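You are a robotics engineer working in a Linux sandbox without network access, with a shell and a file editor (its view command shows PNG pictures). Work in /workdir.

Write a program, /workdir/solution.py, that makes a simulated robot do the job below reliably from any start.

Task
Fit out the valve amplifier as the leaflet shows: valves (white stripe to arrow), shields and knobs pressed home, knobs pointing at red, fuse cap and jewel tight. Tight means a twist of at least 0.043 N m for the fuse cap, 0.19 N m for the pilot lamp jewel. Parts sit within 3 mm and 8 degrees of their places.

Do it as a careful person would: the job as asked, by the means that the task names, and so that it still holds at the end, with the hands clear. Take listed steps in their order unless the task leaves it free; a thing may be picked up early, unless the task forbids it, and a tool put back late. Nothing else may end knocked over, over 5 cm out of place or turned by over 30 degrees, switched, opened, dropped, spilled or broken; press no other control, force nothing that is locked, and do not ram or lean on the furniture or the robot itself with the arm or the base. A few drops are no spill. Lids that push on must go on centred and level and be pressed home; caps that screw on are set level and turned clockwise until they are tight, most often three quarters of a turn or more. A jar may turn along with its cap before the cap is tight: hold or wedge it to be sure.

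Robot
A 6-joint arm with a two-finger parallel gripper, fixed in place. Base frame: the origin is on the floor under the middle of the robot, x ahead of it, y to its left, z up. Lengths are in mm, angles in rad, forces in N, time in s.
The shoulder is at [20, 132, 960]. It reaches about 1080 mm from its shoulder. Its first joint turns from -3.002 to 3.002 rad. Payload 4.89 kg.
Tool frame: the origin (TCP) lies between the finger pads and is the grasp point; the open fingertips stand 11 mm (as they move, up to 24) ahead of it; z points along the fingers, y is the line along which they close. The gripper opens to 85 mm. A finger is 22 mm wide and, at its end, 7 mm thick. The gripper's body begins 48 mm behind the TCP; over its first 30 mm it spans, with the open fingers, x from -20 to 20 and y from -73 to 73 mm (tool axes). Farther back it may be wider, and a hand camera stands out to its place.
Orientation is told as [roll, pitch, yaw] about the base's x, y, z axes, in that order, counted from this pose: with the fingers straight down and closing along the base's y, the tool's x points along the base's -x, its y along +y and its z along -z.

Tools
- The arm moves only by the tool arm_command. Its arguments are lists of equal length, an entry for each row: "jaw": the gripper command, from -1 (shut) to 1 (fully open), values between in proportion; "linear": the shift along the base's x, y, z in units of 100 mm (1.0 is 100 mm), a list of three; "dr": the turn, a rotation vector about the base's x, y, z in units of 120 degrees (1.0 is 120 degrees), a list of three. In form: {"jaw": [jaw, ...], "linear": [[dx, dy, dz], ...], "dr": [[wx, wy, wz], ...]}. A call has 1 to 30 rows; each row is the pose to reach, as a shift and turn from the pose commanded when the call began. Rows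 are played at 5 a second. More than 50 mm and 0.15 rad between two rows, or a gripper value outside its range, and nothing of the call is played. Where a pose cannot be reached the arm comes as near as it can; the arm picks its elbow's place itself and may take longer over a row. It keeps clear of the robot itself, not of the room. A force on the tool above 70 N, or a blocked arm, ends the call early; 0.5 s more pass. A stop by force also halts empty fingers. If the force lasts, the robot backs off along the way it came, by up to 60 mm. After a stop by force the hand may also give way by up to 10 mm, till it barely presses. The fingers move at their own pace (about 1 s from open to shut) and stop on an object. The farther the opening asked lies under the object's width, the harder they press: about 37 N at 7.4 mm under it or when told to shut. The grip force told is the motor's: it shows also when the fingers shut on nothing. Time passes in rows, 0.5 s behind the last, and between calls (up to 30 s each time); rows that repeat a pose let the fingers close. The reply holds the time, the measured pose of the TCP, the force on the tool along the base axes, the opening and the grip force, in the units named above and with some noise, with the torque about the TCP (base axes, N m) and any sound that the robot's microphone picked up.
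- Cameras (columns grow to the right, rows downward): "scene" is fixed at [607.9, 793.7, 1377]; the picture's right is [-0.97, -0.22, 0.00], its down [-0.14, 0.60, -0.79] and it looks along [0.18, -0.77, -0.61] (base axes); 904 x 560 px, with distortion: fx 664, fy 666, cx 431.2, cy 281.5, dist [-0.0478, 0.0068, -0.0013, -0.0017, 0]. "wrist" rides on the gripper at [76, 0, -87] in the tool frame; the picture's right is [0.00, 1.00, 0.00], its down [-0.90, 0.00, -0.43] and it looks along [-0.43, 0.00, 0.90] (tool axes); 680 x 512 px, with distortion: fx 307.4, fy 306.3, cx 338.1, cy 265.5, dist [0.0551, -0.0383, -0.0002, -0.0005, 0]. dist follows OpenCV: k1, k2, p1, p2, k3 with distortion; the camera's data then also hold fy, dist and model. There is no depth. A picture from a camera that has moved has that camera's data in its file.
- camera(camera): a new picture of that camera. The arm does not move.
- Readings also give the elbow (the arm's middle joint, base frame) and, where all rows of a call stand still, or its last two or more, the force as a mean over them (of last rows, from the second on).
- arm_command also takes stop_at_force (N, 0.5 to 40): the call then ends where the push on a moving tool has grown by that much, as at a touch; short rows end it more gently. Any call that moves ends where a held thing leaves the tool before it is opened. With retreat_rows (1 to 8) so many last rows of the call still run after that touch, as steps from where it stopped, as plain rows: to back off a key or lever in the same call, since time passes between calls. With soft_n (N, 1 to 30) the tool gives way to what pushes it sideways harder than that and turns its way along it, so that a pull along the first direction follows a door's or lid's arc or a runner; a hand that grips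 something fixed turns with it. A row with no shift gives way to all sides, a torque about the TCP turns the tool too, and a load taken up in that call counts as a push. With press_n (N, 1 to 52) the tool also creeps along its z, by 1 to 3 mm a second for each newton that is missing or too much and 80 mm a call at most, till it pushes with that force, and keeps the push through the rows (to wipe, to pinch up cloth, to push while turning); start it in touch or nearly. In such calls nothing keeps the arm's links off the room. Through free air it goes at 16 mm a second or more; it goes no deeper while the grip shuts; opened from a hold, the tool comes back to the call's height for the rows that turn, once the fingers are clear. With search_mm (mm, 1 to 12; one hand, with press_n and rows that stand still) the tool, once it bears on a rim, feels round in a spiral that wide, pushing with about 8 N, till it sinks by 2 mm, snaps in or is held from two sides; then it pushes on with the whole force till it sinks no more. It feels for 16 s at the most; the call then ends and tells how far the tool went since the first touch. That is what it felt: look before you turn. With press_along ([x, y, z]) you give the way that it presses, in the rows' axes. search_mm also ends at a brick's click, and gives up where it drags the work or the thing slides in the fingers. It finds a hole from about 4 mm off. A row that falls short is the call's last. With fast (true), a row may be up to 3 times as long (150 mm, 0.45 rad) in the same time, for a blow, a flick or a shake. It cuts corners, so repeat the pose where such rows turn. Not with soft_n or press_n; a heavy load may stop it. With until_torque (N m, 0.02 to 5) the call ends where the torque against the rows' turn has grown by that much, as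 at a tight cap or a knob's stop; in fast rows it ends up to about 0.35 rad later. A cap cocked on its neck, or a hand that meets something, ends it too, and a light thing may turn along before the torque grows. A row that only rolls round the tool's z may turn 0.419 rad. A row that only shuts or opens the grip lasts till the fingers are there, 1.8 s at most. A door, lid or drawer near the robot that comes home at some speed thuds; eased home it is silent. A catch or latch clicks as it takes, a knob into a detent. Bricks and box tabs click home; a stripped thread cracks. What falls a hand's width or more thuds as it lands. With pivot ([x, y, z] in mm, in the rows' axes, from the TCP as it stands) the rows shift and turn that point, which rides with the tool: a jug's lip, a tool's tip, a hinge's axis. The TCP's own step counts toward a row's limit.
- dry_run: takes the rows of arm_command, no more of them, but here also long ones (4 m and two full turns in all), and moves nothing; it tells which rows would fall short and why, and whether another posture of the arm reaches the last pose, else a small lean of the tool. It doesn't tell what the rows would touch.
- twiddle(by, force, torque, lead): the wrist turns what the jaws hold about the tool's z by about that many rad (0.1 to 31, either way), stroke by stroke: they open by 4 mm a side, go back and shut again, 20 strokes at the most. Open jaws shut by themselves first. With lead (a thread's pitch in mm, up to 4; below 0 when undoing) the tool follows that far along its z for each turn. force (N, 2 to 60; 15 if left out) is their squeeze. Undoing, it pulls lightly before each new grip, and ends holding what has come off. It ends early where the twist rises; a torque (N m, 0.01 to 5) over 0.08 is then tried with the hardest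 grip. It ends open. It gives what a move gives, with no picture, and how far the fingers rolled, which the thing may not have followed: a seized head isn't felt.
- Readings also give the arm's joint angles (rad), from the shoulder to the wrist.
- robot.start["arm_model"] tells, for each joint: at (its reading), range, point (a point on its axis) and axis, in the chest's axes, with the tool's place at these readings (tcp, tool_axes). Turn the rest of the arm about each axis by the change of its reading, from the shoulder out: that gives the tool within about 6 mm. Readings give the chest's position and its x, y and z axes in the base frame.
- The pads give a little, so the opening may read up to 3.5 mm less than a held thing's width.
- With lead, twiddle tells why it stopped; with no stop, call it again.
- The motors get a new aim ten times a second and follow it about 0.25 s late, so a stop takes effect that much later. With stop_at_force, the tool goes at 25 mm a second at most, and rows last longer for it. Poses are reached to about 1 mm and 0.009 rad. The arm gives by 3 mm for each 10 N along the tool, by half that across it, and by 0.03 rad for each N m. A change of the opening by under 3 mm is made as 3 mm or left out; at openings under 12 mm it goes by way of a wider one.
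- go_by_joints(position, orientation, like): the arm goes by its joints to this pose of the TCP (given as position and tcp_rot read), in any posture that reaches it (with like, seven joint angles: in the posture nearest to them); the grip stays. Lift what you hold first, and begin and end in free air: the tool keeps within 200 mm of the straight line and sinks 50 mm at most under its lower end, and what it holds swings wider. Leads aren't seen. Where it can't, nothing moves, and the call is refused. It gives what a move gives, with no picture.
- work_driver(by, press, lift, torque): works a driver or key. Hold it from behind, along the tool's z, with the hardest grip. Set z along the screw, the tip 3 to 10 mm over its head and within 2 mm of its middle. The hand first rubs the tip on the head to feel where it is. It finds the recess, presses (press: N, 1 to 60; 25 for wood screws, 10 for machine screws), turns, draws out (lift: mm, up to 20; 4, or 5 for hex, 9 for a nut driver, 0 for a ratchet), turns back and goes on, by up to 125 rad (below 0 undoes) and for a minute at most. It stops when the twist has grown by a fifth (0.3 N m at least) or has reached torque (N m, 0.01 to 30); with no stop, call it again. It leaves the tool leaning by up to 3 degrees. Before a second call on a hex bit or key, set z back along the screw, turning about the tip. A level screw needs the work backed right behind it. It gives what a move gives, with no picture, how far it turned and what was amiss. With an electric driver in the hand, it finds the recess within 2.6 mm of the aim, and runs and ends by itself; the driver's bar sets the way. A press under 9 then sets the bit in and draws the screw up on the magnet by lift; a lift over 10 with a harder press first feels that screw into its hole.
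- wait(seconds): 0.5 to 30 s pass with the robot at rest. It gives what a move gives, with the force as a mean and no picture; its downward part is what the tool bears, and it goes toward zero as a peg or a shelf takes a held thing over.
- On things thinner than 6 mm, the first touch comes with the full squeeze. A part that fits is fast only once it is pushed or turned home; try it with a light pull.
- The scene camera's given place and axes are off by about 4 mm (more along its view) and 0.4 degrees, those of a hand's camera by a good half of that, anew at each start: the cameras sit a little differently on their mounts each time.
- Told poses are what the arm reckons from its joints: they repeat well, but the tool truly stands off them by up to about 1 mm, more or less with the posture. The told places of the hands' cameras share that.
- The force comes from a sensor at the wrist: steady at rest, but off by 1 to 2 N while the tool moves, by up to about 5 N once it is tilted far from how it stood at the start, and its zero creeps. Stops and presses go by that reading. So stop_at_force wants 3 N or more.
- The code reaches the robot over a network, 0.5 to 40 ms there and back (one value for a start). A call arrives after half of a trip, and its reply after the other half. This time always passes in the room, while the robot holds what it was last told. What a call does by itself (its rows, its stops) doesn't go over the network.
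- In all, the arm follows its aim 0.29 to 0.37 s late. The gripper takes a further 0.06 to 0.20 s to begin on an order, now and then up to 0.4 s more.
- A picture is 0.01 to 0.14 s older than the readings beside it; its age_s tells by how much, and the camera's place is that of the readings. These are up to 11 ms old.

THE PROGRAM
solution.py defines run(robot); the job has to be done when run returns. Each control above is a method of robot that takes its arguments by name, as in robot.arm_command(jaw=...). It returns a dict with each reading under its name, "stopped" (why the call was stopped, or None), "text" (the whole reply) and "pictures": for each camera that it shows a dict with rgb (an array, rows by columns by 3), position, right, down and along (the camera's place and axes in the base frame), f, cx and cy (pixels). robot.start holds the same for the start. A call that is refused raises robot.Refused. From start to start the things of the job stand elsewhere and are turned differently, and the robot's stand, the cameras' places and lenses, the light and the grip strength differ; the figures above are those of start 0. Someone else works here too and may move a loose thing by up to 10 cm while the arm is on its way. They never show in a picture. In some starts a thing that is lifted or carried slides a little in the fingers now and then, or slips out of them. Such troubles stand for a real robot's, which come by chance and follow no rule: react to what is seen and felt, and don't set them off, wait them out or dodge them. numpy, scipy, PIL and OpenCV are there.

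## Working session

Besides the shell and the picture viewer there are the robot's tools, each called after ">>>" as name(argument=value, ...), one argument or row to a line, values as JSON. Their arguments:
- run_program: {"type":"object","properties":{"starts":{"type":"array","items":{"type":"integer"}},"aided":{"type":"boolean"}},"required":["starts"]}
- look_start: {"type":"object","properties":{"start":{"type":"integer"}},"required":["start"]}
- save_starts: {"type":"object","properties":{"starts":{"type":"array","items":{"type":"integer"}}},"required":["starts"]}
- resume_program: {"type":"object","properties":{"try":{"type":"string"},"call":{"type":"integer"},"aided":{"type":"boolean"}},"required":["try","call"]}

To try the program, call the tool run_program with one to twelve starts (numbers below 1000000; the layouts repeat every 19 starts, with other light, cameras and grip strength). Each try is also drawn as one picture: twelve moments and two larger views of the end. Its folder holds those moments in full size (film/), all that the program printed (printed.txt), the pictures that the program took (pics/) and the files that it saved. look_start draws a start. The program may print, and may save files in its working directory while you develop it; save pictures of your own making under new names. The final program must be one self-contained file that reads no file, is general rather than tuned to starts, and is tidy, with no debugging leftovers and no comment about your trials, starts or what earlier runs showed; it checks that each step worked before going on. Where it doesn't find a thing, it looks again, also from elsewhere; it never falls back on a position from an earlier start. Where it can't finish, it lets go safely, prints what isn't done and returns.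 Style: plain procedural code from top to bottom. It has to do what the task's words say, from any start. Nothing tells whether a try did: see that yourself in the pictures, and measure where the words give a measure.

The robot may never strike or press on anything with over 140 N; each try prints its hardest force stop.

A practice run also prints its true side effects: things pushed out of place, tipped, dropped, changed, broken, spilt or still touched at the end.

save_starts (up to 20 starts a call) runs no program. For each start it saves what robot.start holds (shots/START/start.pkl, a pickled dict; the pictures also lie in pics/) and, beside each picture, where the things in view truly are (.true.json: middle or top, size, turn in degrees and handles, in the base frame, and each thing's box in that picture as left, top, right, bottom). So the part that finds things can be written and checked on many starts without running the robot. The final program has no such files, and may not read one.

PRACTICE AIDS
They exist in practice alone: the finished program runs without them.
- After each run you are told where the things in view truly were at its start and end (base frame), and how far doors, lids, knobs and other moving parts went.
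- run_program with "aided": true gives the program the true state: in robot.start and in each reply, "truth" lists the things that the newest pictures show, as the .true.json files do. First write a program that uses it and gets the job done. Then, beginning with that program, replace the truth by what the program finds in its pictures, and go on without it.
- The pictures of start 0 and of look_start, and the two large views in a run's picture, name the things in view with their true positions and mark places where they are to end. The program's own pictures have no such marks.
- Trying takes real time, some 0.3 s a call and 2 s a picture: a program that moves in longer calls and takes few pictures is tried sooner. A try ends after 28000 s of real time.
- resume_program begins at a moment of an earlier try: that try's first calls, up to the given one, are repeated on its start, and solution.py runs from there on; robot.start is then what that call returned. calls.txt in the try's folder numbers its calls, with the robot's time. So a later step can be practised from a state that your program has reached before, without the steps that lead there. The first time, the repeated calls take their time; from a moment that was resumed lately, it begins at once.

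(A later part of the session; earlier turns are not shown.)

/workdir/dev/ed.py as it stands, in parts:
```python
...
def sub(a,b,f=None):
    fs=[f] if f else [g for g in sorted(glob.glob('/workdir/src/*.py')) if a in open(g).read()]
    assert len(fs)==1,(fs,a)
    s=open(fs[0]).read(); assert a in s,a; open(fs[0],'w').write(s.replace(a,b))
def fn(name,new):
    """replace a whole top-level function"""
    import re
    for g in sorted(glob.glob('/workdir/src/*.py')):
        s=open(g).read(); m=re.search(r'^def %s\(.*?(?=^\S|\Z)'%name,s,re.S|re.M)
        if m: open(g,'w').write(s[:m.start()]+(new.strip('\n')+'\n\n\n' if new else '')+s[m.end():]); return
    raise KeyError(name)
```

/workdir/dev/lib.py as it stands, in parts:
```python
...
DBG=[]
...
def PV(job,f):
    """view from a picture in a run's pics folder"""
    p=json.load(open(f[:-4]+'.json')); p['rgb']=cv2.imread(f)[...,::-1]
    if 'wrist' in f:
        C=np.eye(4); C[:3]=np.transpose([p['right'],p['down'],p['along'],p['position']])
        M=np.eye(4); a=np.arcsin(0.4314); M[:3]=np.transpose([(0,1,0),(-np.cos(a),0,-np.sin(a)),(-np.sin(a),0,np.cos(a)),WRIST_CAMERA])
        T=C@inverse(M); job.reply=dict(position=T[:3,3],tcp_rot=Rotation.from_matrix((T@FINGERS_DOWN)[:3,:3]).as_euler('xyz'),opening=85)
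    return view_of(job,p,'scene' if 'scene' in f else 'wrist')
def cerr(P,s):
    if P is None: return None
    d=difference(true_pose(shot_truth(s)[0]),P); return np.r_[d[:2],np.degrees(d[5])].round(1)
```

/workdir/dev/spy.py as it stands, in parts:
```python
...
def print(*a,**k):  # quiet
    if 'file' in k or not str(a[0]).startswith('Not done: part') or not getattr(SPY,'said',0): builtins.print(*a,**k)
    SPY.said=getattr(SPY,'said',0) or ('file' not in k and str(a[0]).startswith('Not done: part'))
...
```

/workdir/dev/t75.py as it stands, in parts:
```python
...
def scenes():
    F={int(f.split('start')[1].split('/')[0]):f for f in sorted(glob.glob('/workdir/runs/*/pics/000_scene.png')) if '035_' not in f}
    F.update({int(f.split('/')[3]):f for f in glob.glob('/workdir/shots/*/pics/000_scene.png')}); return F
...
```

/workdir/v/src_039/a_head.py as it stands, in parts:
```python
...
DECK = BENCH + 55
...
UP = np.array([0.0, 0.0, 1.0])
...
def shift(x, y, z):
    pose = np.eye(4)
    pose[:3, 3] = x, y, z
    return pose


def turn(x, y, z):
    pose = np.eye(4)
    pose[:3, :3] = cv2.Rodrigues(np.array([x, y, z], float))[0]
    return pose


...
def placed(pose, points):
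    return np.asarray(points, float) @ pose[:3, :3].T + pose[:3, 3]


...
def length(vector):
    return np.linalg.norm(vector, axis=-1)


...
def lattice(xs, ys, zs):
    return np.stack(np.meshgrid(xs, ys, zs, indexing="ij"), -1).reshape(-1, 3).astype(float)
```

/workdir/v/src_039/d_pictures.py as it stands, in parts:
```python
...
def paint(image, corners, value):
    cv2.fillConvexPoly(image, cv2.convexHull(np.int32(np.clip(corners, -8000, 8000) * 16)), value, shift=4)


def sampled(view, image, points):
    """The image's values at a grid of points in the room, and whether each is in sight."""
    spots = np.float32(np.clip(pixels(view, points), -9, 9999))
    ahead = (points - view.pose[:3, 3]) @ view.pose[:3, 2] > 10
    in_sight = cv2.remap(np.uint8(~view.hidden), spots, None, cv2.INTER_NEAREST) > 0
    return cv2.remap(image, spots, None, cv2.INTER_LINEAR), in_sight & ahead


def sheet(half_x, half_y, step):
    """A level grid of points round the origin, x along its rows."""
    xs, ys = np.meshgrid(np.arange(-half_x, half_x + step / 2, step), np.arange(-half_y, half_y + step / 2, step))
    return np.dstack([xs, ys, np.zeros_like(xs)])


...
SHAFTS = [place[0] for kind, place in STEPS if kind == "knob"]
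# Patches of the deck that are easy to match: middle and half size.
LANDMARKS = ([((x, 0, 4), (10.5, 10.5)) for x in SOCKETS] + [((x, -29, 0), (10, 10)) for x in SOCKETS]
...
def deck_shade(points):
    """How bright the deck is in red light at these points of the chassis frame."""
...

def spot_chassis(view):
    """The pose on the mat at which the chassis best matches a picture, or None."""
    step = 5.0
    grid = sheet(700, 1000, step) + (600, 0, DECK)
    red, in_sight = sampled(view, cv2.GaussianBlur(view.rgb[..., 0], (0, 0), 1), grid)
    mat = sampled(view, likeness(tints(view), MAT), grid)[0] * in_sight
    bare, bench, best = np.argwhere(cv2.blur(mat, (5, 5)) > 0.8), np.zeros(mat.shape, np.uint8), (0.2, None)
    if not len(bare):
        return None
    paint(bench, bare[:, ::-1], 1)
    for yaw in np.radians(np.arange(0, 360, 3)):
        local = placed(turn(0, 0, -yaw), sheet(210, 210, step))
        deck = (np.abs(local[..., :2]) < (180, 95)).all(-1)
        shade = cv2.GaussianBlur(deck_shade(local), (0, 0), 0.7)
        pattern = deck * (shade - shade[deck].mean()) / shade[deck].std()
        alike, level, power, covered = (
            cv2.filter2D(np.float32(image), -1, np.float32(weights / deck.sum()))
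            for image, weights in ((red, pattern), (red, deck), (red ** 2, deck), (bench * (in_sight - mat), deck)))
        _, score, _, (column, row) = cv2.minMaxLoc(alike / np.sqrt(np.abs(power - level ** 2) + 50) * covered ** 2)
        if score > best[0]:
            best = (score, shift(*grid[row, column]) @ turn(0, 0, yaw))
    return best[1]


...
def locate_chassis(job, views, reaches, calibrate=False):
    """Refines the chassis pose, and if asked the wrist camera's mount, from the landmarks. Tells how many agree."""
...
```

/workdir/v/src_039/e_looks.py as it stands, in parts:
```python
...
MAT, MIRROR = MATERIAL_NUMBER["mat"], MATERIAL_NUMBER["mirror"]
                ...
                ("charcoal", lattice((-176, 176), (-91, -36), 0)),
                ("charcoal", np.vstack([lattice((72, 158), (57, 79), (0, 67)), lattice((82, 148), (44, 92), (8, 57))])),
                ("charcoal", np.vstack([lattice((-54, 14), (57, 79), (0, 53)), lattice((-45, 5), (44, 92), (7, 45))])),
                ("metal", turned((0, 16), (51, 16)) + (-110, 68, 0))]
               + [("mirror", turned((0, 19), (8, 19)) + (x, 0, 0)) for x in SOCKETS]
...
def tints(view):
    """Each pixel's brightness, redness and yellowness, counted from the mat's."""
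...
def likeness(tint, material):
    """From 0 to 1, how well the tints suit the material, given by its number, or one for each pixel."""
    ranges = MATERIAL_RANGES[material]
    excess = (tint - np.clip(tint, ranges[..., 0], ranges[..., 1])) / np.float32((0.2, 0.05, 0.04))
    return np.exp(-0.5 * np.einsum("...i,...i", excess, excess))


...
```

```bash
cd /workdir && cat > dev/e26.py <<'EOF'
from ed import *
fn('spot_chassis','''
def deck_pattern(yaw, sight, step):
    """Where the deck lies in a plan and how it looks there, turned by the yaw and seen from that way past its transformers."""
    local = placed(turn(0, 0, -yaw), sheet(210, 210, step))
    deck, shade = (np.abs(local[..., :2]) < (180, 95)).all(-1), deck_shade(local)
    for corners in TRANSFORMERS:
        corners = placed(turn(0, 0, yaw), corners)
        paint(shade, (corners - corners[:, 2:] * sight / sight[2] + 210)[:, :2] / step, 0.15)
    shade = cv2.GaussianBlur(shade, (0, 0), 0.7)
    return deck, deck * (shade - shade[deck].mean()) / shade[deck].std()


def spot_chassis(views):
    """The pose on the mat at which the chassis best matches the pictures, laid over each other as a plan, or None."""
    step = 5.0
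    grid, plan = sheet(700, 1000, step) + (600, 0, DECK), 0
    for view in views:
        layers = cv2.GaussianBlur(view.rgb[..., 0], (0, 0), 1), likeness(tints(view), MAT), ~view.hidden
        values, in_sight = sampled(view, np.dstack(layers), grid)
        plan = plan + values * in_sight[..., None]
    red, mat, in_sight = np.moveaxis(plan / np.maximum(plan[..., 2:], 1), -1, 0)
    bare, bench = np.argwhere(cv2.blur(mat, (5, 5)) > 0.8), np.zeros(mat.shape, np.uint8)
    if not len(bare):
        return None
    paint(bench, bare[:, ::-1], 1)
    sight = UP
    for _ in range(2):
        matches = []
        for yaw in np.radians(np.arange(0, 360, 3)):
            deck, pattern = deck_pattern(yaw, sight, step)
            alike, level, power, covered = (
                cv2.filter2D(np.float32(image), -1, np.float32(weights / deck.sum()))
                for image, weights in ((red, pattern), (red, deck), (red ** 2, deck), (bench * (in_sight - mat), deck)))
            _, score, _, (column, row) = cv2.minMaxLoc(alike / np.sqrt(np.abs(power - level ** 2) + 50) * covered ** 2)
            matches.append(Record(score=score, pose=shift(*grid[row, column]) @ turn(0, 0, yaw)))
        best = max(matches, key=lambda option: option.score)
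        sight = np.mean([view.pose - best.pose for view in views], axis=0)[:3, 3]
    return best.pose if best.score > 0.2 else None
''')
sub('''                ("charcoal", np.vstack([lattice((72, 158), (57, 79), (0, 67)), lattice((82, 148), (44, 92), (8, 57))])),
                ("charcoal", np.vstack([lattice((-54, 14), (57, 79), (0, 53)), lattice((-45, 5), (44, 92), (7, 45))])),
''','''                ("charcoal", TRANSFORMERS[0]), ("charcoal", TRANSFORMERS[1]),
''')
sub('''# Patches of the deck that are easy''','''TRANSFORMERS = (np.vstack([lattice((72, 158), (57, 79), (0, 67)), lattice((82, 148), (44, 92), (8, 57))]),
                np.vstack([lattice((-54, 14), (57, 79), (0, 53)), lattice((-45, 5), (44, 92), (7, 45))]))
# Patches of the deck that are easy''')
EOF
cd dev; python3 e26.py; cat > t76.py <<'EOF'
from lib import *
import lib
from t75 import scenes
src=open('/workdir/src/d_pictures.py').read().replace('    return best.pose if best.score','    DBG[:]=[best,matches]\n    return best.pose if best.score')
exec(src,vars(lib))
def rate(views,s):
    t=time.process_time(); lib.spot_chassis(views); b,M=lib.DBG; e=cerr(b.pose,s)
    ok=[abs(cerr(m.pose,s)[2])<17 and length(cerr(m.pose,s)[:2])<50 for m in M]
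    g=max([0]+[m.score for m,o in zip(M,ok) if o])
    return g,g/max(m.score for m,o in zip(M,ok) if not o),length(e[:2]),abs(e[2])
F=scenes(); job=Record(mount=np.zeros(6))
for lay in map(int,sys.argv[1:]):
    R=[];W=[];N=[]
    for s in [s for s in sorted(F) if s%19==lay]:
        job.mount=np.zeros(6)
        R.append(rate([PV(job,F[s])],s)); job.chassis=lib.DBG[0].pose
        fs=sorted(glob.glob(os.path.dirname(F[s])+'/*.png'))[3:9]
        if len(fs)==6 and all('wrist' in f for f in fs) and F[s]>'/workdir/runs/012':
            V=[PV(job,f) for f in fs]; W.append(rate(V,s)); N.append(locate_chassis(job,V,(28,8)))
    print(lay,*['| n%d %.2f ratio %.2f err %.0f %.0f'%(len(X),*np.min(X,0)[:2],*np.max(X,0)[2:]) for X in (R,W) if X],N,flush=True)
EOF
export OMP_NUM_THREADS=1; (python3 t76.py 10 7 11 14 9 5 0 > /tmp/a.txt &  python3 t76.py 1 2 3 4 6 8 12 13 15 16 17 18 > /tmp/b.txt; wait); cat /tmp/a.txt /tmp/b.txt
```

```text
Still running in the background as job /tmp/bash_jobs.1000/c486630878c2 (pid 14286).
```

```bash
cat /tmp/bash_jobs.1000/c486630878c2/stdout /tmp/bash_jobs.1000/c486630878c2/stderr | cut -c1-200
```

```text
10 | n13 0.47 ratio 1.44 err 13 0 | n4 0.34 ratio 1.77 err 10 0 [22, 13, 22, 7]
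7 | n11 0.81 ratio 1.42 err 15 1 | n6 0.63 ratio 1.50 err 5 1 [24, 19, 27, 23, 26, 28]
11 | n11 0.27 ratio 1.60 err 16 3 | n6 0.29 ratio 1.86 err 16 3 [22, 18, 18, 18, 11, 18]
14 | n7 0.49 ratio 1.39 err 12 1 | n5 0.50 ratio 1.49 err 9 2 [23, 23, 21, 14, 14]
9 | n8 0.70 ratio 1.80 err 17 0 | n4 0.62 ratio 1.69 err 9 3 [13, 25, 23, 20]
5 | n8 0.80 ratio 1.61 err 15 0 | n6 0.62 ratio 1.60 err 8 0 [26, 29, 16, 29, 21, 16]
0 | n7 0.82 ratio 1.51 err 10 0 | n5 0.62 ratio 1.57 err 6 3 [16, 29, 29, 24, 28]
1 | n5 0.79 ratio 1.79 err 12 1 | n4 0.73 ratio 1.72 err 5 2 [37, 36, 36, 33]
2 | n5 0.67 ratio 1.53 err 12 1 | n4 0.73 ratio 2.01 err 9 1 [39, 26, 40, 40]
3 | n4 0.81 ratio 1.86 err 15 0 | n3 0.74 ratio 1.92 err 4 0 [39, 32, 35]
4 | n6 0.84 ratio 1.68 err 6 0 | n5 0.77 ratio 1.76 err 6 0 [29, 35, 37, 37, 36]
6 | n5 0.60 ratio 1.78 err 10 1 | n4 0.63 ratio 1.82 err 12 1 [41, 39, 44, 20]
8 | n5 0.71 ratio 1.76 err 20 0 | n4 0.64 ratio 1.72 err 4 0 [40, 36, 18, 36]
12 | n5 0.81 ratio 1.88 err 11 0 | n4 0.66 ratio 1.61 err 4 0 [24, 26, 21, 22]
13 | n6 0.84 ratio 1.85 err 20 1 | n5 0.74 ratio 1.71 err 3 2 [31, 42, 41, 29, 35]
15 | n5 0.80 ratio 1.76 err 14 0 | n4 0.71 ratio 2.03 err 8 0 [37, 35, 37, 36]
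16 | n6 0.84 ratio 1.68 err 17 1 | n5 0.59 ratio 1.45 err 8 2 [33, 12, 40, 34, 33]
17 | n5 0.66 ratio 1.70 err 11 2 | n4 0.49 ratio 1.56 err 12 2 [26, 25, 30, 24]
18 | n6 0.83 ratio 1.82 err 10 0 | n5 0.75 ratio 1.90 err 4 0 [22, 36, 29, 37, 24]
```

```bash
cd /workdir && cat src/g_looking.py && cat dev/e26.py
```

```text
# ---------------------------------------------------------------- looking round

# Where the hand stops to look: x, y and z in the bench frame, its roll and its outward lean.
BENCH_STOPS = ((-260, 260, 260, 0, 0), (-340, 0, 200, 0, 0.3), (-260, -260, 260, 0, 0),
               (-90, -260, 260, 0, 0), (-90, 0, 260, 0, 0), (-90, 260, 260, 0, 0))
DECK_STOPS = ((-40, 60, 200, -2, 0), (-40, 40, 180, -1, 0), (-60, 0, 180, 0, 0), (-40, -40, 180, 1, 0), (-40, -60, 200, 2, 0))
WATCH_STOPS = ((10, 50, 235, -2, 0), (-15, 100, 245, 0, 0), (-15, -100, 245, 0, 0), (10, -50, 235, 2, 0))
# A shield's top and a fuse cap's foot are a ring round a dark hole: a radius in each, and their least contrast.
RINGED = {"shield": (7, 14.5, 2), "fuse cap": (2, 6, 1.3)}


def look_from(job, stops, offset=(0, 0, 0)):
    views = []
    for *place, roll, lean in stops:
        tool = off_wall(job, job.bench @ shift(*np.add(place, offset)) @ turn(0, 0, roll) @ turn(0, -lean, 0) @ FINGERS_DOWN)
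        out = outward(tool[:3, 3])
        travel(job, within_reach(shift(*out * min(850 - out @ (tool[:3, 3] - FIRST_JOINT), 0)) @ tool), 85)
        views.append(take_picture(job))
    return views


def watch_deck(job):
    """Views of the whole deck, always from the same places over it."""
    views = look_from(job, WATCH_STOPS, placed(inverse(job.bench), job.chassis[:3, 3]) * (1, 1, 0))
    for view in views:
        view.deck = view.matrix @ job.chassis[:, [0, 1, 3]]
    return views


def find_chassis(job):
    """Finds the chassis, first with the fixed camera, else from high over the bench. Gives the views from all stops."""
    for bearing in (None, 0, 0.6, -0.6):
        if bearing is not None:
            travel(job, turn(0, 0, bearing) @ shift(600, 0, 1100) @ FINGERS_DOWN, 85)
        for camera in ("scene",) if bearing is None else ("wrist", "scene"):
            pose = spot_chassis(take_picture(job, camera))
            if pose is not None:
                job.chassis = pose
                job.bench, (job.mat, job.scenery) = bench_frame(job), np.zeros((2, *BENCH_SHEET.shape[:2]), bool)
                views = look_from(job, BENCH_STOPS)
                if locate_chassis(job, views, (28, 8)) >= 6:
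                    find_wall(job, views)
                    views += look_from(job, DECK_STOPS)
                    return views if locate_chassis(job, views, (8, 3, 3), True) >= 12 else None
    return None


def survey(job):
    """Finds everything on the bench afresh, and again from elsewhere if some is missing. Tells whether the chassis is there."""
    for _ in range(2):
        views = None
        if job.bench is not None:
            job.surveys += 1
            views = look_from(job, BENCH_STOPS, (30 * np.cos(2.4 * job.surveys), 60 * np.sin(2.4 * job.surveys), 0))
            views += look_from(job, DECK_STOPS[1:4])
            if locate_chassis(job, views, (16, 3)) < 6:
                views = None
        views = views or find_chassis(job)
        if not views:
            return False
        job.blocks, job.loose, job.in_doubt = [], [], False
        views = views[:len(BENCH_STOPS)]
        map_mat(job, views)
        find_things(job, views)
        map_clutter(job, views)
        if all_found(job):
            break
        job.upset |= {kind for kind in KINDS if missing(job, kind)}
    for part in job.loose:
        if part.kind in VALVES and stands(part.pose):
            part.pose = part.pose @ turn(0, 0, stripe_angle(job, part, part.pose, views, 180) or 0)
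    return True


def look_at(job, point, bearing, offset):
    """A picture of a point from that far short of right above it, looking along the bearing as nearly as there is room."""
    points, sight = obstacles(job), shift(*point) @ turn(0, 0, bearing)
    tools = [within_reach(off_wall(job, sight @ turn(0, 0, off) @ shift(WRIST_CAMERA[0] - offset, 0, height) @ FINGERS_DOWN))
             for height in (90, 110, 130, 155, 180) for off in (0, 0.25, -0.25) + (0.9, -0.9, 1.6, -1.6) * (height > 130)]
    roomiest = max(tools, key=lambda tool: clearance(points, tool, 75))
    handy = (tool for tool in tools if pose_cost(points, tool, 75, 0) < 5 and clearance(points, tool, 75) > 15)
    travel(job, next(handy, roomiest), 75)
    return take_picture(job)


def sighted(job, part, views):
    """The part's pose as the views show it, or None if the last of them doesn't show the part where it was."""
    things = known_things(job, part)
    pose = match(cut_outs(views, things, part.kind, part.pose, 12), part.kind, part.pose, part.floor, 1.5, 0.08)
    _, body, rim = agreement(cut_outs(views[-1:], things, part.kind, pose, 12), part.kind, pose)
    if body * rim < 0.2 or length(pose[:3, 3] - part.pose[:3, 3]) > (9 if stands(pose) else 18):
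        job.in_doubt = True
        if part.handled:
            job.upset.add(part.kind)
        return None
    return pose


def still_there(job, part):
    """Whether a new picture shows the part where it was. Of a fuse in its block, the block is the easier to see."""
    if part.floor == DECK or not stands(part.pose) and missed_at(job, middle_of(part)):
        return True
    if part.kind == "fuse" and BENCH < part.floor < BLOCK_TOP:
        part = next(block for block in job.blocks if block.kind == "fuse block")
    return sighted(job, part, [take_picture(job)]) is not None


def end_for_end(part):
    """The part's pose, were it the other way round."""
    middle = shift(0, 0, KINDS[part.kind].outline[-1][0] / 2)
    return part.pose @ middle @ turn(0, np.pi, 0) @ inverse(middle)


def shows_top(part):
    """Whether the last view, from above a hollow part that stands on end, shows its top."""
    view, end = part.views[-1], shift(*part.pose[:2, 3], part.floor + KINDS[part.kind].outline[-1][0])
    *radii, contrast = RINGED[part.kind]
    (inner, outer), _ = sampled(view, view.rgb[..., 1], placed(end, [ring(radius, 0, 24) for radius in radii]))
    return (np.median(outer - contrast * inner) > 0) == (part.kind == "shield")


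def by_its_ribs(cap):
    """The fuse cap's pose by the last view, from above: lying along its ribs if they show, else standing."""
    view, spot = cap.views[-1], shift(*placed(cap.pose, (0, 0, 8))[:2], cap.floor + 17)
    shade, _ = sampled(view, np.log(view.rgb[..., 1] + 10), placed(spot, sheet(5, 5, 0.5)))
    along_y, along_x = np.gradient(shade)
    ribs = np.mean((along_x + 1j * along_y) ** 2)
    stance = turn(0, 0, np.angle(-ribs) / 2) @ turn(0, LYING_TILT[cap.kind] * (abs(ribs) > 0.002), 0)
    as_thought = abs(stance[:3, 2] @ cap.pose[:3, 2]) > 0.99
    return cap.pose if as_thought else resting(cap.kind, spot @ stance @ shift(0, 0, -8), cap.floor)


def look_closely(job, part):
    """Refines a part's pose from right above it, and from both ends if it has fallen. Tells whether it is still there."""
    middle = middle_of(part)
    fallen = not part.handled and (not stands(part.pose) or part.kind in job.upset & set(SMALL) and part.floor == BENCH)
    ends = (0, np.pi) if fallen and part.kind not in VALVES else ()
    part.views = part.views + [look_at(job, middle, heading(part.pose[:, 2]) + end, 40 + 3 * span(part)) for end in ends]
    part.views.append(look_at(job, middle, heading(outward(middle)), 0))
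    if fallen:
        part.pose = best_stance(job, part)
    if part.kind in job.upset & {"fuse cap"}:
        part.pose = by_its_ribs(part)
    pose = sighted(job, part, part.views)
    if pose is None:
        job.misses.append(middle)
        return False
    part.pose = pose
    if part.kind in job.upset & set(RINGED) and abs(pose[2, 2]) > 0.999 and stands(pose) != shows_top(part):
        part.pose = end_for_end(part)
    return True


def stripe_angle(job, part, pose, views, within):
    """How far, within so many degrees, the stripe stands round from where the pose has it. None if it doesn't show."""
    signs, _ = stripe_signs(views, known_things(job, part), pose)
    signs[np.abs(STRIPE_ANGLES) > np.radians(within)] = 0
    if signs.max() < 0.2:
        return None
    peak = STRIPE_ANGLES[np.argmax(signs)]
    offsets = wrapped(STRIPE_ANGLES - peak)
    return peak + np.average(offsets, weights=np.maximum(signs - signs.max() / 3, 0) * (np.abs(offsets) < 0.25))


def find_stripe(job, part):
    """Looks at a standing valve from the sides where its stripe most likely is, till the stripe is seen face on.

    Tells whether it was seen. If not, the stripe is taken to be on the side that stayed most hidden.
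    """
    views, untried = list(part.views), np.ones(len(STRIPE_ANGLES))
    for _ in range(9):
        signs, weights = stripe_signs(views, known_things(job, part), part.pose)
        unseen = ndimage.gaussian_filter1d(np.exp(-3 * weights), 12, mode="wrap")
        side = STRIPE_ANGLES[np.argmax(untried * (np.clip(signs, 0.12, 0.4) + 0.1 * unseen + signs / 100))]
        untried *= np.minimum(np.abs(wrapped(STRIPE_ANGLES - side)) / 0.7, 1)
        pose = part.pose @ turn(0, 0, side)
        views.append(look_at(job, placed(pose, (0, 0, 30)), heading(pose[:, 1]), 106))
        seen = sighted(job, part, views[-1:])
        if seen is None:
            return False
        across = unit(np.cross(UP, (pose - views[-1].pose)[:3, 3]))
        angle = stripe_angle(job, part, shift(*across * (across @ (seen - pose)[:3, 3])) @ pose, views[-1:], 32)
        if angle is not None:
            part.pose = pose @ turn(0, 0, angle)
            return True
    part.pose = part.pose @ turn(0, 0, STRIPE_ANGLES[np.argmax(unseen)])
    return False


from ed import *
fn('spot_chassis','''
def deck_pattern(yaw, sight, step):
    """Where the deck lies in a plan and how it looks there, turned by the yaw and seen from that way past its transformers."""
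    local = placed(turn(0, 0, -yaw), sheet(210, 210, step))
    deck, shade = (np.abs(local[..., :2]) < (180, 95)).all(-1), deck_shade(local)
    for corners in TRANSFORMERS:
        corners = placed(turn(0, 0, yaw), corners)
        paint(shade, (corners - corners[:, 2:] * sight / sight[2] + 210)[:, :2] / step, 0.15)
    shade = cv2.GaussianBlur(shade, (0, 0), 0.7)
    return deck, deck * (shade - shade[deck].mean()) / shade[deck].std()


def spot_chassis(views):
    """The pose on the mat at which the chassis best matches the pictures, laid over each other as a plan, or None."""
    step = 5.0
    grid, plan = sheet(700, 1000, step) + (600, 0, DECK), 0
    for view in views:
        layers = cv2.GaussianBlur(view.rgb[..., 0], (0, 0), 1), likeness(tints(view), MAT), ~view.hidden
        values, in_sight = sampled(view, np.dstack(layers), grid)
        plan = plan + values * in_sight[..., None]
    red, mat, in_sight = np.moveaxis(plan / np.maximum(plan[..., 2:], 1), -1, 0)
    bare, bench = np.argwhere(cv2.blur(mat, (5, 5)) > 0.8), np.zeros(mat.shape, np.uint8)
    if not len(bare):
        return None
    paint(bench, bare[:, ::-1], 1)
    sight = UP
    for _ in range(2):
        matches = []
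        for yaw in np.radians(np.arange(0, 360, 3)):
            deck, pattern = deck_pattern(yaw, sight, step)
            alike, level, power, covered = (
                cv2.filter2D(np.float32(image), -1, np.float32(weights / deck.sum()))
                for image, weights in ((red, pattern), (red, deck), (red ** 2, deck), (bench * (in_sight - mat), deck)))
            _, score, _, (column, row) = cv2.minMaxLoc(alike / np.sqrt(np.abs(power - level ** 2) + 50) * covered ** 2)
            matches.append(Record(score=score, pose=shift(*grid[row, column]) @ turn(0, 0, yaw)))
        best = max(matches, key=lambda option: option.score)
        sight = np.mean([view.pose - best.pose for view in views], axis=0)[:3, 3]
    return best.pose if best.score > 0.2 else None
''')
sub('''                ("charcoal", np.vstack([lattice((72, 158), (57, 79), (0, 67)), lattice((82, 148), (44, 92), (8, 57))])),
                ("charcoal", np.vstack([lattice((-54, 14), (57, 79), (0, 53)), lattice((-45, 5), (44, 92), (7, 45))])),
''','''                ("charcoal", TRANSFORMERS[0]), ("charcoal", TRANSFORMERS[1]),
''')
sub('''# Patches of the deck that are easy''','''TRANSFORMERS = (np.vstack([lattice((72, 158), (57, 79), (0, 67)), lattice((82, 148), (44, 92), (8, 57))]),
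                np.vstack([lattice((-54, 14), (57, 79), (0, 53)), lattice((-45, 5), (44, 92), (7, 45))]))
# Patches of the deck that are easy''')
```

```bash
cd /workdir && cat src/f_finding.py && wc -l src/*.py && cat dev/ed.py dev/build.sh
```

```text
# ---------------------------------------------------------------- finding the loose things

CELL = 2.5
BENCH_SHEET = sheet(350, 540, CELL) - (90, 0, 0)


def bench_frame(job):
    """On the bench under the middle of the chassis, with x across the chassis and away from the robot."""
    across = job.chassis[:3, 1] * np.sign(job.chassis[:3, 1] @ outward(job.chassis[:3, 3]))
    return shift(*job.chassis[:2, 3], BENCH) @ turn(0, 0, heading(across))


def seen_as(views, marks, points):
    """Whether each point falls on marked pixels in any of the views that look down on it steeply."""
    return np.any([np.logical_and(*sampled(view, np.uint8(mark), points)) & (unit(view.pose[:3, 3] - points)[..., 2] > 0.72)
                   for view, mark in zip(views, marks)], axis=0)


def find_wall(job, views):
    """Notes the wall, which runs along the mat's right-hand end."""
    grid = placed(job.bench, sheet(450, 1000, 5))
    bare = np.any([np.logical_and(*sampled(view, np.uint8(likeness(tints(view), MAT) > 0.7), grid)) for view in views], axis=0)
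    patches, _ = ndimage.label(ndimage.binary_opening(bare, iterations=2))
    mat = grid[(patches > 0) & (np.bincount(patches.ravel())[patches] > 600)]
    corners = cv2.boxPoints(cv2.minAreaRect(np.float32(mat[:, :2])))
    ends = corners[np.argsort(corners @ job.bench[:2, 1])[:2]]
    along = (ends[1] - ends[0]) * np.sign((ends[1] - ends[0]) @ job.bench[:2, 0])
    job.wall = shift(*ends.mean(0), BENCH) @ turn(0, 0, heading(along)) @ shift(0, -12, 0)


def map_mat(job, views):
    """Notes how far the mat reaches, be it bare or under the things on it."""
    grid = placed(job.bench, BENCH_SHEET)
    bare = ndimage.binary_opening(seen_as(views, [likeness(tints(view), MAT) > 0.7 for view in views], grid), iterations=2)
    near = ndimage.distance_transform_edt(~bare & (floor_under(job, grid) == BENCH), CELL) < 40
    x, y, _ = np.moveaxis(placed(inverse(job.wall), grid), -1, 0)
    job.mat |= (ndimage.distance_transform_edt(near, CELL) > 42) & (x < SHELF_FRONT - 7) & (y > 70)


def map_clutter(job, views):
    """Notes points on whatever else stands on the mat or behind it. Once all the parts are found, that is scenery."""
    things, clouds = known_things(job), []
    plain = [(likeness(tints(view), MAT) > 0.2) | ndimage.binary_dilation(backdrop(view, things)[0] != MAT, iterations=9)
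             for view in views]
    behind_edge = np.cumsum(job.mat, axis=1)[::2, ::2] > 8
    for height, cells in ((8, 1), (40, 4), (75, 4)):
        grid = placed(raised(job.bench, height), BENCH_SHEET[::2, ::2])
        taken = behind_edge & seen_as(views, [~mark for mark in plain], grid) & ~seen_as(views, plain, grid)
        taken = ndimage.binary_opening(taken, np.ones((cells, cells)))
        clouds.append(grid[taken & ~ndimage.binary_erosion(taken, iterations=3)])
    job.clutter = np.vstack(clouds)
    if not job.scenery.any() and all_found(job):
        grid, odd = placed(raised(job.bench, 4), BENCH_SHEET), [ndimage.binary_dilation(~mark, iterations=4) for mark in plain]
        covered = seen_as(views, odd, grid) & ~seen_as(views, [~mark for mark in odd], grid)
        job.scenery = ndimage.binary_dilation(covered & ndimage.binary_erosion(job.mat, iterations=4), iterations=3)


def looked_up(job, bench_map, points):
    """What a map of the bench holds at these points."""
    cells = (placed(inverse(job.bench), points) - BENCH_SHEET[0, 0]) / CELL
    return ndimage.map_coordinates(np.float32(bench_map), (cells[:, 1], cells[:, 0]), order=0)


def mat_margin(job, points):
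    """How far inside the mat's edge the points lie."""
    return looked_up(job, ndimage.distance_transform_edt(job.mat, CELL), points)


def promising_spots(job, views, kind, stance):
    """Where, off the deck, the first piece of a thing of this kind seems to be, were it resting that way."""
    things, (material, corners), grid = known_things(job), pieces_of(kind, stance)[0], placed(job.bench, BENCH_SHEET)
    floors = floor_under(job, grid)
    for floor in np.unique(floors):
        grid[floors == floor, 2] = placed(resting(kind, stance, floor), corners.mean(0))[2]
    votes, voters = np.zeros(floors.shape, np.float32), 0.3
    for view in views:
        unexplained = 1 - likeness(tints(view), backdrop(view, things)[0])
        gain, in_sight = sampled(view, likeness(tints(view), MATERIAL_NUMBER[material]) * unexplained, grid)
        votes, voters = votes + gain * in_sight, voters + in_sight
    size = min(np.ptp(corners[:, 1]), 40) / CELL
    votes = ndimage.gaussian_filter(votes / voters, size / 4) - 0.8 * ndimage.gaussian_filter(votes / voters, size)
    votes *= job.mat & (floors != DECK)
    peaks = (votes == ndimage.maximum_filter(votes, int(size) + 3)) & (votes > 0.04) & ~job.scenery
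    return grid[peaks][np.argsort(-votes[peaks])[:7]]


def likely_things(job, views, kind):
    """Things of this kind that the views may show besides those that are known."""
    things, found = known_things(job), []
    for ways in stances(kind, kind in job.upset):
        corners = pieces_of(kind, ways[0])[0][1]
        spots = [(spot, floor_under(job, spot)) for spot in promising_spots(job, views, kind, ways[0])]
        if kind in VALVES and stands(ways[0]):
            spots = [(spot, floor + PINS * (floor > BENCH)) for spot, floor in spots]
            spots += [(hole, BLOCK_TOP) for hole in block_holes(job)]
        for spot, floor in spots:
            starts = [resting(kind, shift(*spot) @ way @ shift(*-corners.mean(0)), floor) for way in ways]
            patches = cut_outs(views, things, kind, starts[0], 150 if kind == "valve block" else 15 if stands(ways[0]) else 75)
            start = max(starts, key=lambda pose: evidence(patches, kind, pose))
            if kind == "valve block":
                starts = [start @ shift(x, 0, 0) for x in range(-140, 141, 20)]
                start = max(starts, key=lambda pose: evidence(patches, kind, pose))
            patches = cut_outs(views, things, kind, start, 20)
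            pose = match(patches, kind, start, floor, finest=0.1)
            colour, body, rim = agreement(patches, kind, pose)
            thing = Record(kind=kind, pose=pose, floor=floor, views=views, handled=False, evidence=evidence(patches, kind, pose))
            thing.trust = np.sqrt(colour * body) * rim * plausibility(job, kind, pose, floor)
            thing.trust *= 0.8 ** missed_at(job, middle_of(thing))
            found.append(thing)
    return [thing for thing in found if thing.trust > (0.45 if kind == "fuse" else 0.25)]


def plausibility(job, kind, pose, floor):
    """From 0 to 1, how likely a thing is to rest like this: on the mat, outside the others, leaning only on them."""
    middle = corners_of(kind).mean(0)
    core, shell = (placed(pose, middle + (corners_of(kind) - middle) * size) for size in (0.65, 1.4))
    if mat_margin(job, core).mean() < 4 or not stands(pose) and (core[:, 2] < floor_under(job, core)).any():
        return 0
    if 1e-4 < tilt_of(pose) < 0.25 or looked_up(job, job.scenery, core).mean() > 0.6:
        return 0
    if leans(kind, pose):
        return 0.9 if (np.maximum(shell[:, 2], floor) < floor_under(job, shell)).any() and floor == BENCH else 0.45
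    if kind in VALVES and stands(pose) and floor > BENCH:
        over_hole = any(length((hole - pose[:3, 3])[:2]) < 7 for hole in block_holes(job))
        return 1 if over_hole == (floor == BLOCK_TOP) else 0.6
    return 1 if floor == BENCH or stands(pose) and floor < DECK else 0.6


def best_stance(job, part):
    """Of the ways in which a part may rest where it is, the one that suits its views best."""
    middle = shift(0, 0, KINDS[part.kind].outline[-1][0] / 2)
    patches, spot = cut_outs(part.views, known_things(job, part), part.kind, part.pose, 30), (part.pose @ middle)[:3, 3]
    ends = [turn(0, 0, heading(part.pose[:, 2]) + half_turn) for half_turn in (0, np.pi)]
    poses = [match(patches, part.kind, shift(*spot) @ end @ ways[0] @ inverse(middle), part.floor)
             for end in ends for ways in stances(part.kind, True)]
    return max(poses + [part.pose],
               key=lambda pose: evidence(patches, part.kind, pose) * plausibility(job, part.kind, pose, part.floor) ** 0.5)


def block_holes(job):
    return [placed(block.pose, (x, 0, 0)) for block in job.blocks if block.kind == "valve block" for x in BLOCK_HOLES]


def overlap(one, other):
    """Whether two things would stand in each other's room."""
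    axes, radii = [], 0
    for thing in (one, other):
        corners = corners_of(thing.kind)
        axes.append(placed(thing.pose, lattice(0, 0, np.linspace(0, corners[:, 2].max(), 8)))[:, :2])
        radii += corners[:, 0].max()
    return length(axes[0][:, None] - axes[1]).min() < radii * (0.95 if one.kind == other.kind == "shield" else 0.7)


def missing(job, kind):
    """How many things of this kind have still to be found."""
    wanted = max(sum(step[0] == kind for step in STEPS), 1)
    return wanted - sum(known == kind for known, _ in known_things(job))


def all_found(job):
    return not any(missing(job, kind) for kind in PIECES)


def missed_at(job, point):
    """How often the hand has come away empty from here."""
    return sum(length(point - miss) < 15 for miss in job.misses)


def add_things(job, views, kinds):
    """Adds the likeliest things of these kinds that the views show, as far as any are missing."""
    found = [thing for kind in kinds if missing(job, kind) for thing in likely_things(job, views, kind)]
    rivals = []
    for thing in sorted(found, key=lambda thing: -thing.evidence * thing.trust ** 0.5):
        if not any(overlap(thing, other) for other in rivals + job.loose * (thing.kind in KINDS)):
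            rivals.append(thing)
    for thing in sorted(rivals, key=lambda thing: -thing.trust):
        if missing(job, thing.kind):
            (job.loose if thing.kind in KINDS else job.blocks).append(thing)


def find_things(job, views):
    """Finds the things on the mat, the big ones first. The thin fuse is sought in its block unless it has been upset."""
    for kinds in (("valve block",), ("fuse block",), ("shield",), VALVES, ("knob", "jewel", "fuse cap"), {"fuse"} & job.upset):
        add_things(job, views, kinds)
    for block in job.blocks:
        top = block.pose[2, 3]
        fuse = Record(kind="fuse", pose=resting("fuse", block.pose, top), floor=top, views=views, handled=False)
        if block.kind == "fuse block" and missing(job, "fuse") and not missed_at(job, middle_of(fuse)):
            job.loose.append(fuse)


def note_change(old, new):
    """Notes at each pixel, from 0 to 1, how clearly the deck differs from an older view from the same place."""
    earlier = cv2.warpPerspective(old.rgb, new.deck @ inverse(old.deck), old.hidden.shape[::-1], borderMode=cv2.BORDER_REPLICATE)
    ratio = np.log((cv2.GaussianBlur(new.rgb, (0, 0), 1.2) + 10) / (cv2.GaussianBlur(earlier, (0, 0), 1.2) + 10))
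    change = np.clip(np.abs(ratio - np.median(ratio[~new.hidden], axis=0)).max(-1) * 5 - 0.8, 0, 1)
    new.change = ndimage.grey_closing(ndimage.grey_opening(change, 3), 5)


def best_account(job, views, kind, ways, above):
    """The part, resting in one of these ways about that far above the deck, that best accounts for what has changed."""
    middle, upright = shift(*corners_of(kind).mean(0)), stands(ways[0])
    grid = placed(job.chassis, sheet(230, 145, CELL)) + UP * ((resting(kind, ways[0], 0) @ middle)[2, 3] + above)
    values, in_sight = np.swapaxes([sampled(view, view.change, grid) for view in views], 0, 1)
    votes = ndimage.gaussian_filter(((values * in_sight).sum(0) / (in_sight.sum(0) + 1)) ** 2, KINDS[kind].width / 3 / CELL)
    spot = shift(*grid.reshape(-1, 3)[np.argmax(votes * ((floor_under(job, grid) == DECK) == (above >= 0)))])

    def settled(centred):
        pose = centred @ inverse(middle)
        rest = resting(kind, pose, DECK if above >= 0 else BENCH)
        return pose if kind == "fuse" and upright or pose[2, 3] > rest[2, 3] else rest

    def score(centred):
        return evidence(patches, kind, settled(centred))

    patches = cut_outs(views, known_things(job), kind, settled(spot), 20 if kind in SMALL else 55)
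    tip = 0.15 * (abs(ways[0][2, 2]) < 0.999)
    pose = settled(best_pose(score, max((spot @ way for way in ways), key=score), (5, 5, 5, tip, tip, 0.15), 0.1))
    return Record(kind=kind, pose=pose, floor=floor_under(job, (pose @ middle)[:3, 3]) if above >= 0 else BENCH,
                  evidence=evidence(patches, kind, pose) * (1 if tip else 1.2 if kind in TIGHT else 1.08),
                  area=sum(np.count_nonzero(drawn(patch, kind, pose) * patch.shown) for patch in patches))


def fallen_on_deck(job, views, kind, strictness):
    """The part of this kind that has come to rest on the deck since it was seen clear, or None."""
    for old, new in zip(job.clear_deck, views):
        note_change(old, new)
    found = [best_account(job, views, kind, ways, above) for ways in stances(kind, True) for above in (0, 20, 55, BENCH - DECK)]
    found = [part for part in found if part.evidence > strictness * (0.35 * part.area + 20)]
    found = [part for part in found if part.floor == DECK and not any(
        other.evidence > part.evidence and length((middle_of(other) - middle_of(part))[:2]) < 60 for other in found)]
    return max(found, key=lambda part: part.evidence, default=None)


STRIPE = np.radians(-91)
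STRIPE_ANGLES = wrapped(np.radians(np.arange(0, 360, 2)))


def stripe_signs(views, things, pose):
    """For every second degree round a valve's base, how clearly the stripe shows there, and how well it is seen."""
    points = placed(pose @ turn(0, 0, STRIPE), [ring(15.9, height, 180) for height in np.linspace(2, 16, 12)])
    normals = unit(points[0] - points[0].mean(0))
    signs, weights = np.zeros(180), np.zeros(180)
    for view in views:
        light, in_sight = sampled(view, np.log(view.rgb[..., 1:].mean(-1) + 10), points)
        covered, _ = sampled(view, np.uint8(backdrop(view, things, placed(pose, (0, 0, 9)))[1]), points)
        ridge = np.minimum(light - np.roll(light, 6, 1), light - np.roll(light, -6, 1)).reshape(4, 3, 180).mean(1)
        sight = view.pose[:3, 3] - points[6]
        square_on = np.einsum("ij,ij->i", normals, unit(sight - np.outer(sight @ pose[:3, 2], pose[:3, 2])))
        size = np.einsum("ij,ij->i", normals, sight) / length(sight) ** 3 * view.lens[0, 0] ** 2
        weight = size * (square_on > 0.6) * (in_sight & (covered == 0)).all(0)
        signs, weights = signs + weight * (ridge.min(0) + ridge.mean(0)) / 2, weights + weight
    return signs / (weights + 0.1), weights


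  141 src/a_head.py
  194 src/b_room.py
   98 src/c_motion.py
  169 src/d_pictures.py
  258 src/e_looks.py
  255 src/f_finding.py
  189 src/g_looking.py
  365 src/s_skills.py
   93 src/t_chassis.py
   28 src/u_run.py
 1790 total
import glob
def sub(a,b,f=None):
    fs=[f] if f else [g for g in sorted(glob.glob('/workdir/src/*.py')) if a in open(g).read()]
    assert len(fs)==1,(fs,a)
    s=open(fs[0]).read(); assert a in s,a; open(fs[0],'w').write(s.replace(a,b))
def fn(name,new):
    """replace a whole top-level function"""
    import re
    for g in sorted(glob.glob('/workdir/src/*.py')):
        s=open(g).read(); m=re.search(r'^def %s\(.*?(?=^\S|\Z)'%name,s,re.S|re.M)
        if m: open(g,'w').write(s[:m.start()]+(new.strip('\n')+'\n\n\n' if new else '')+s[m.end():]); return
    raise KeyError(name)
cd /workdir
if [ "$1" = final ]; then cat src/[a-y]_*.py > solution.py; else cat src/[a-y]_*.py dev/truthlib.py dev/spy.py $1 > solution.py; fi
python -m py_compile solution.py; rm -rf __pycache__; wc -l solution.py
```

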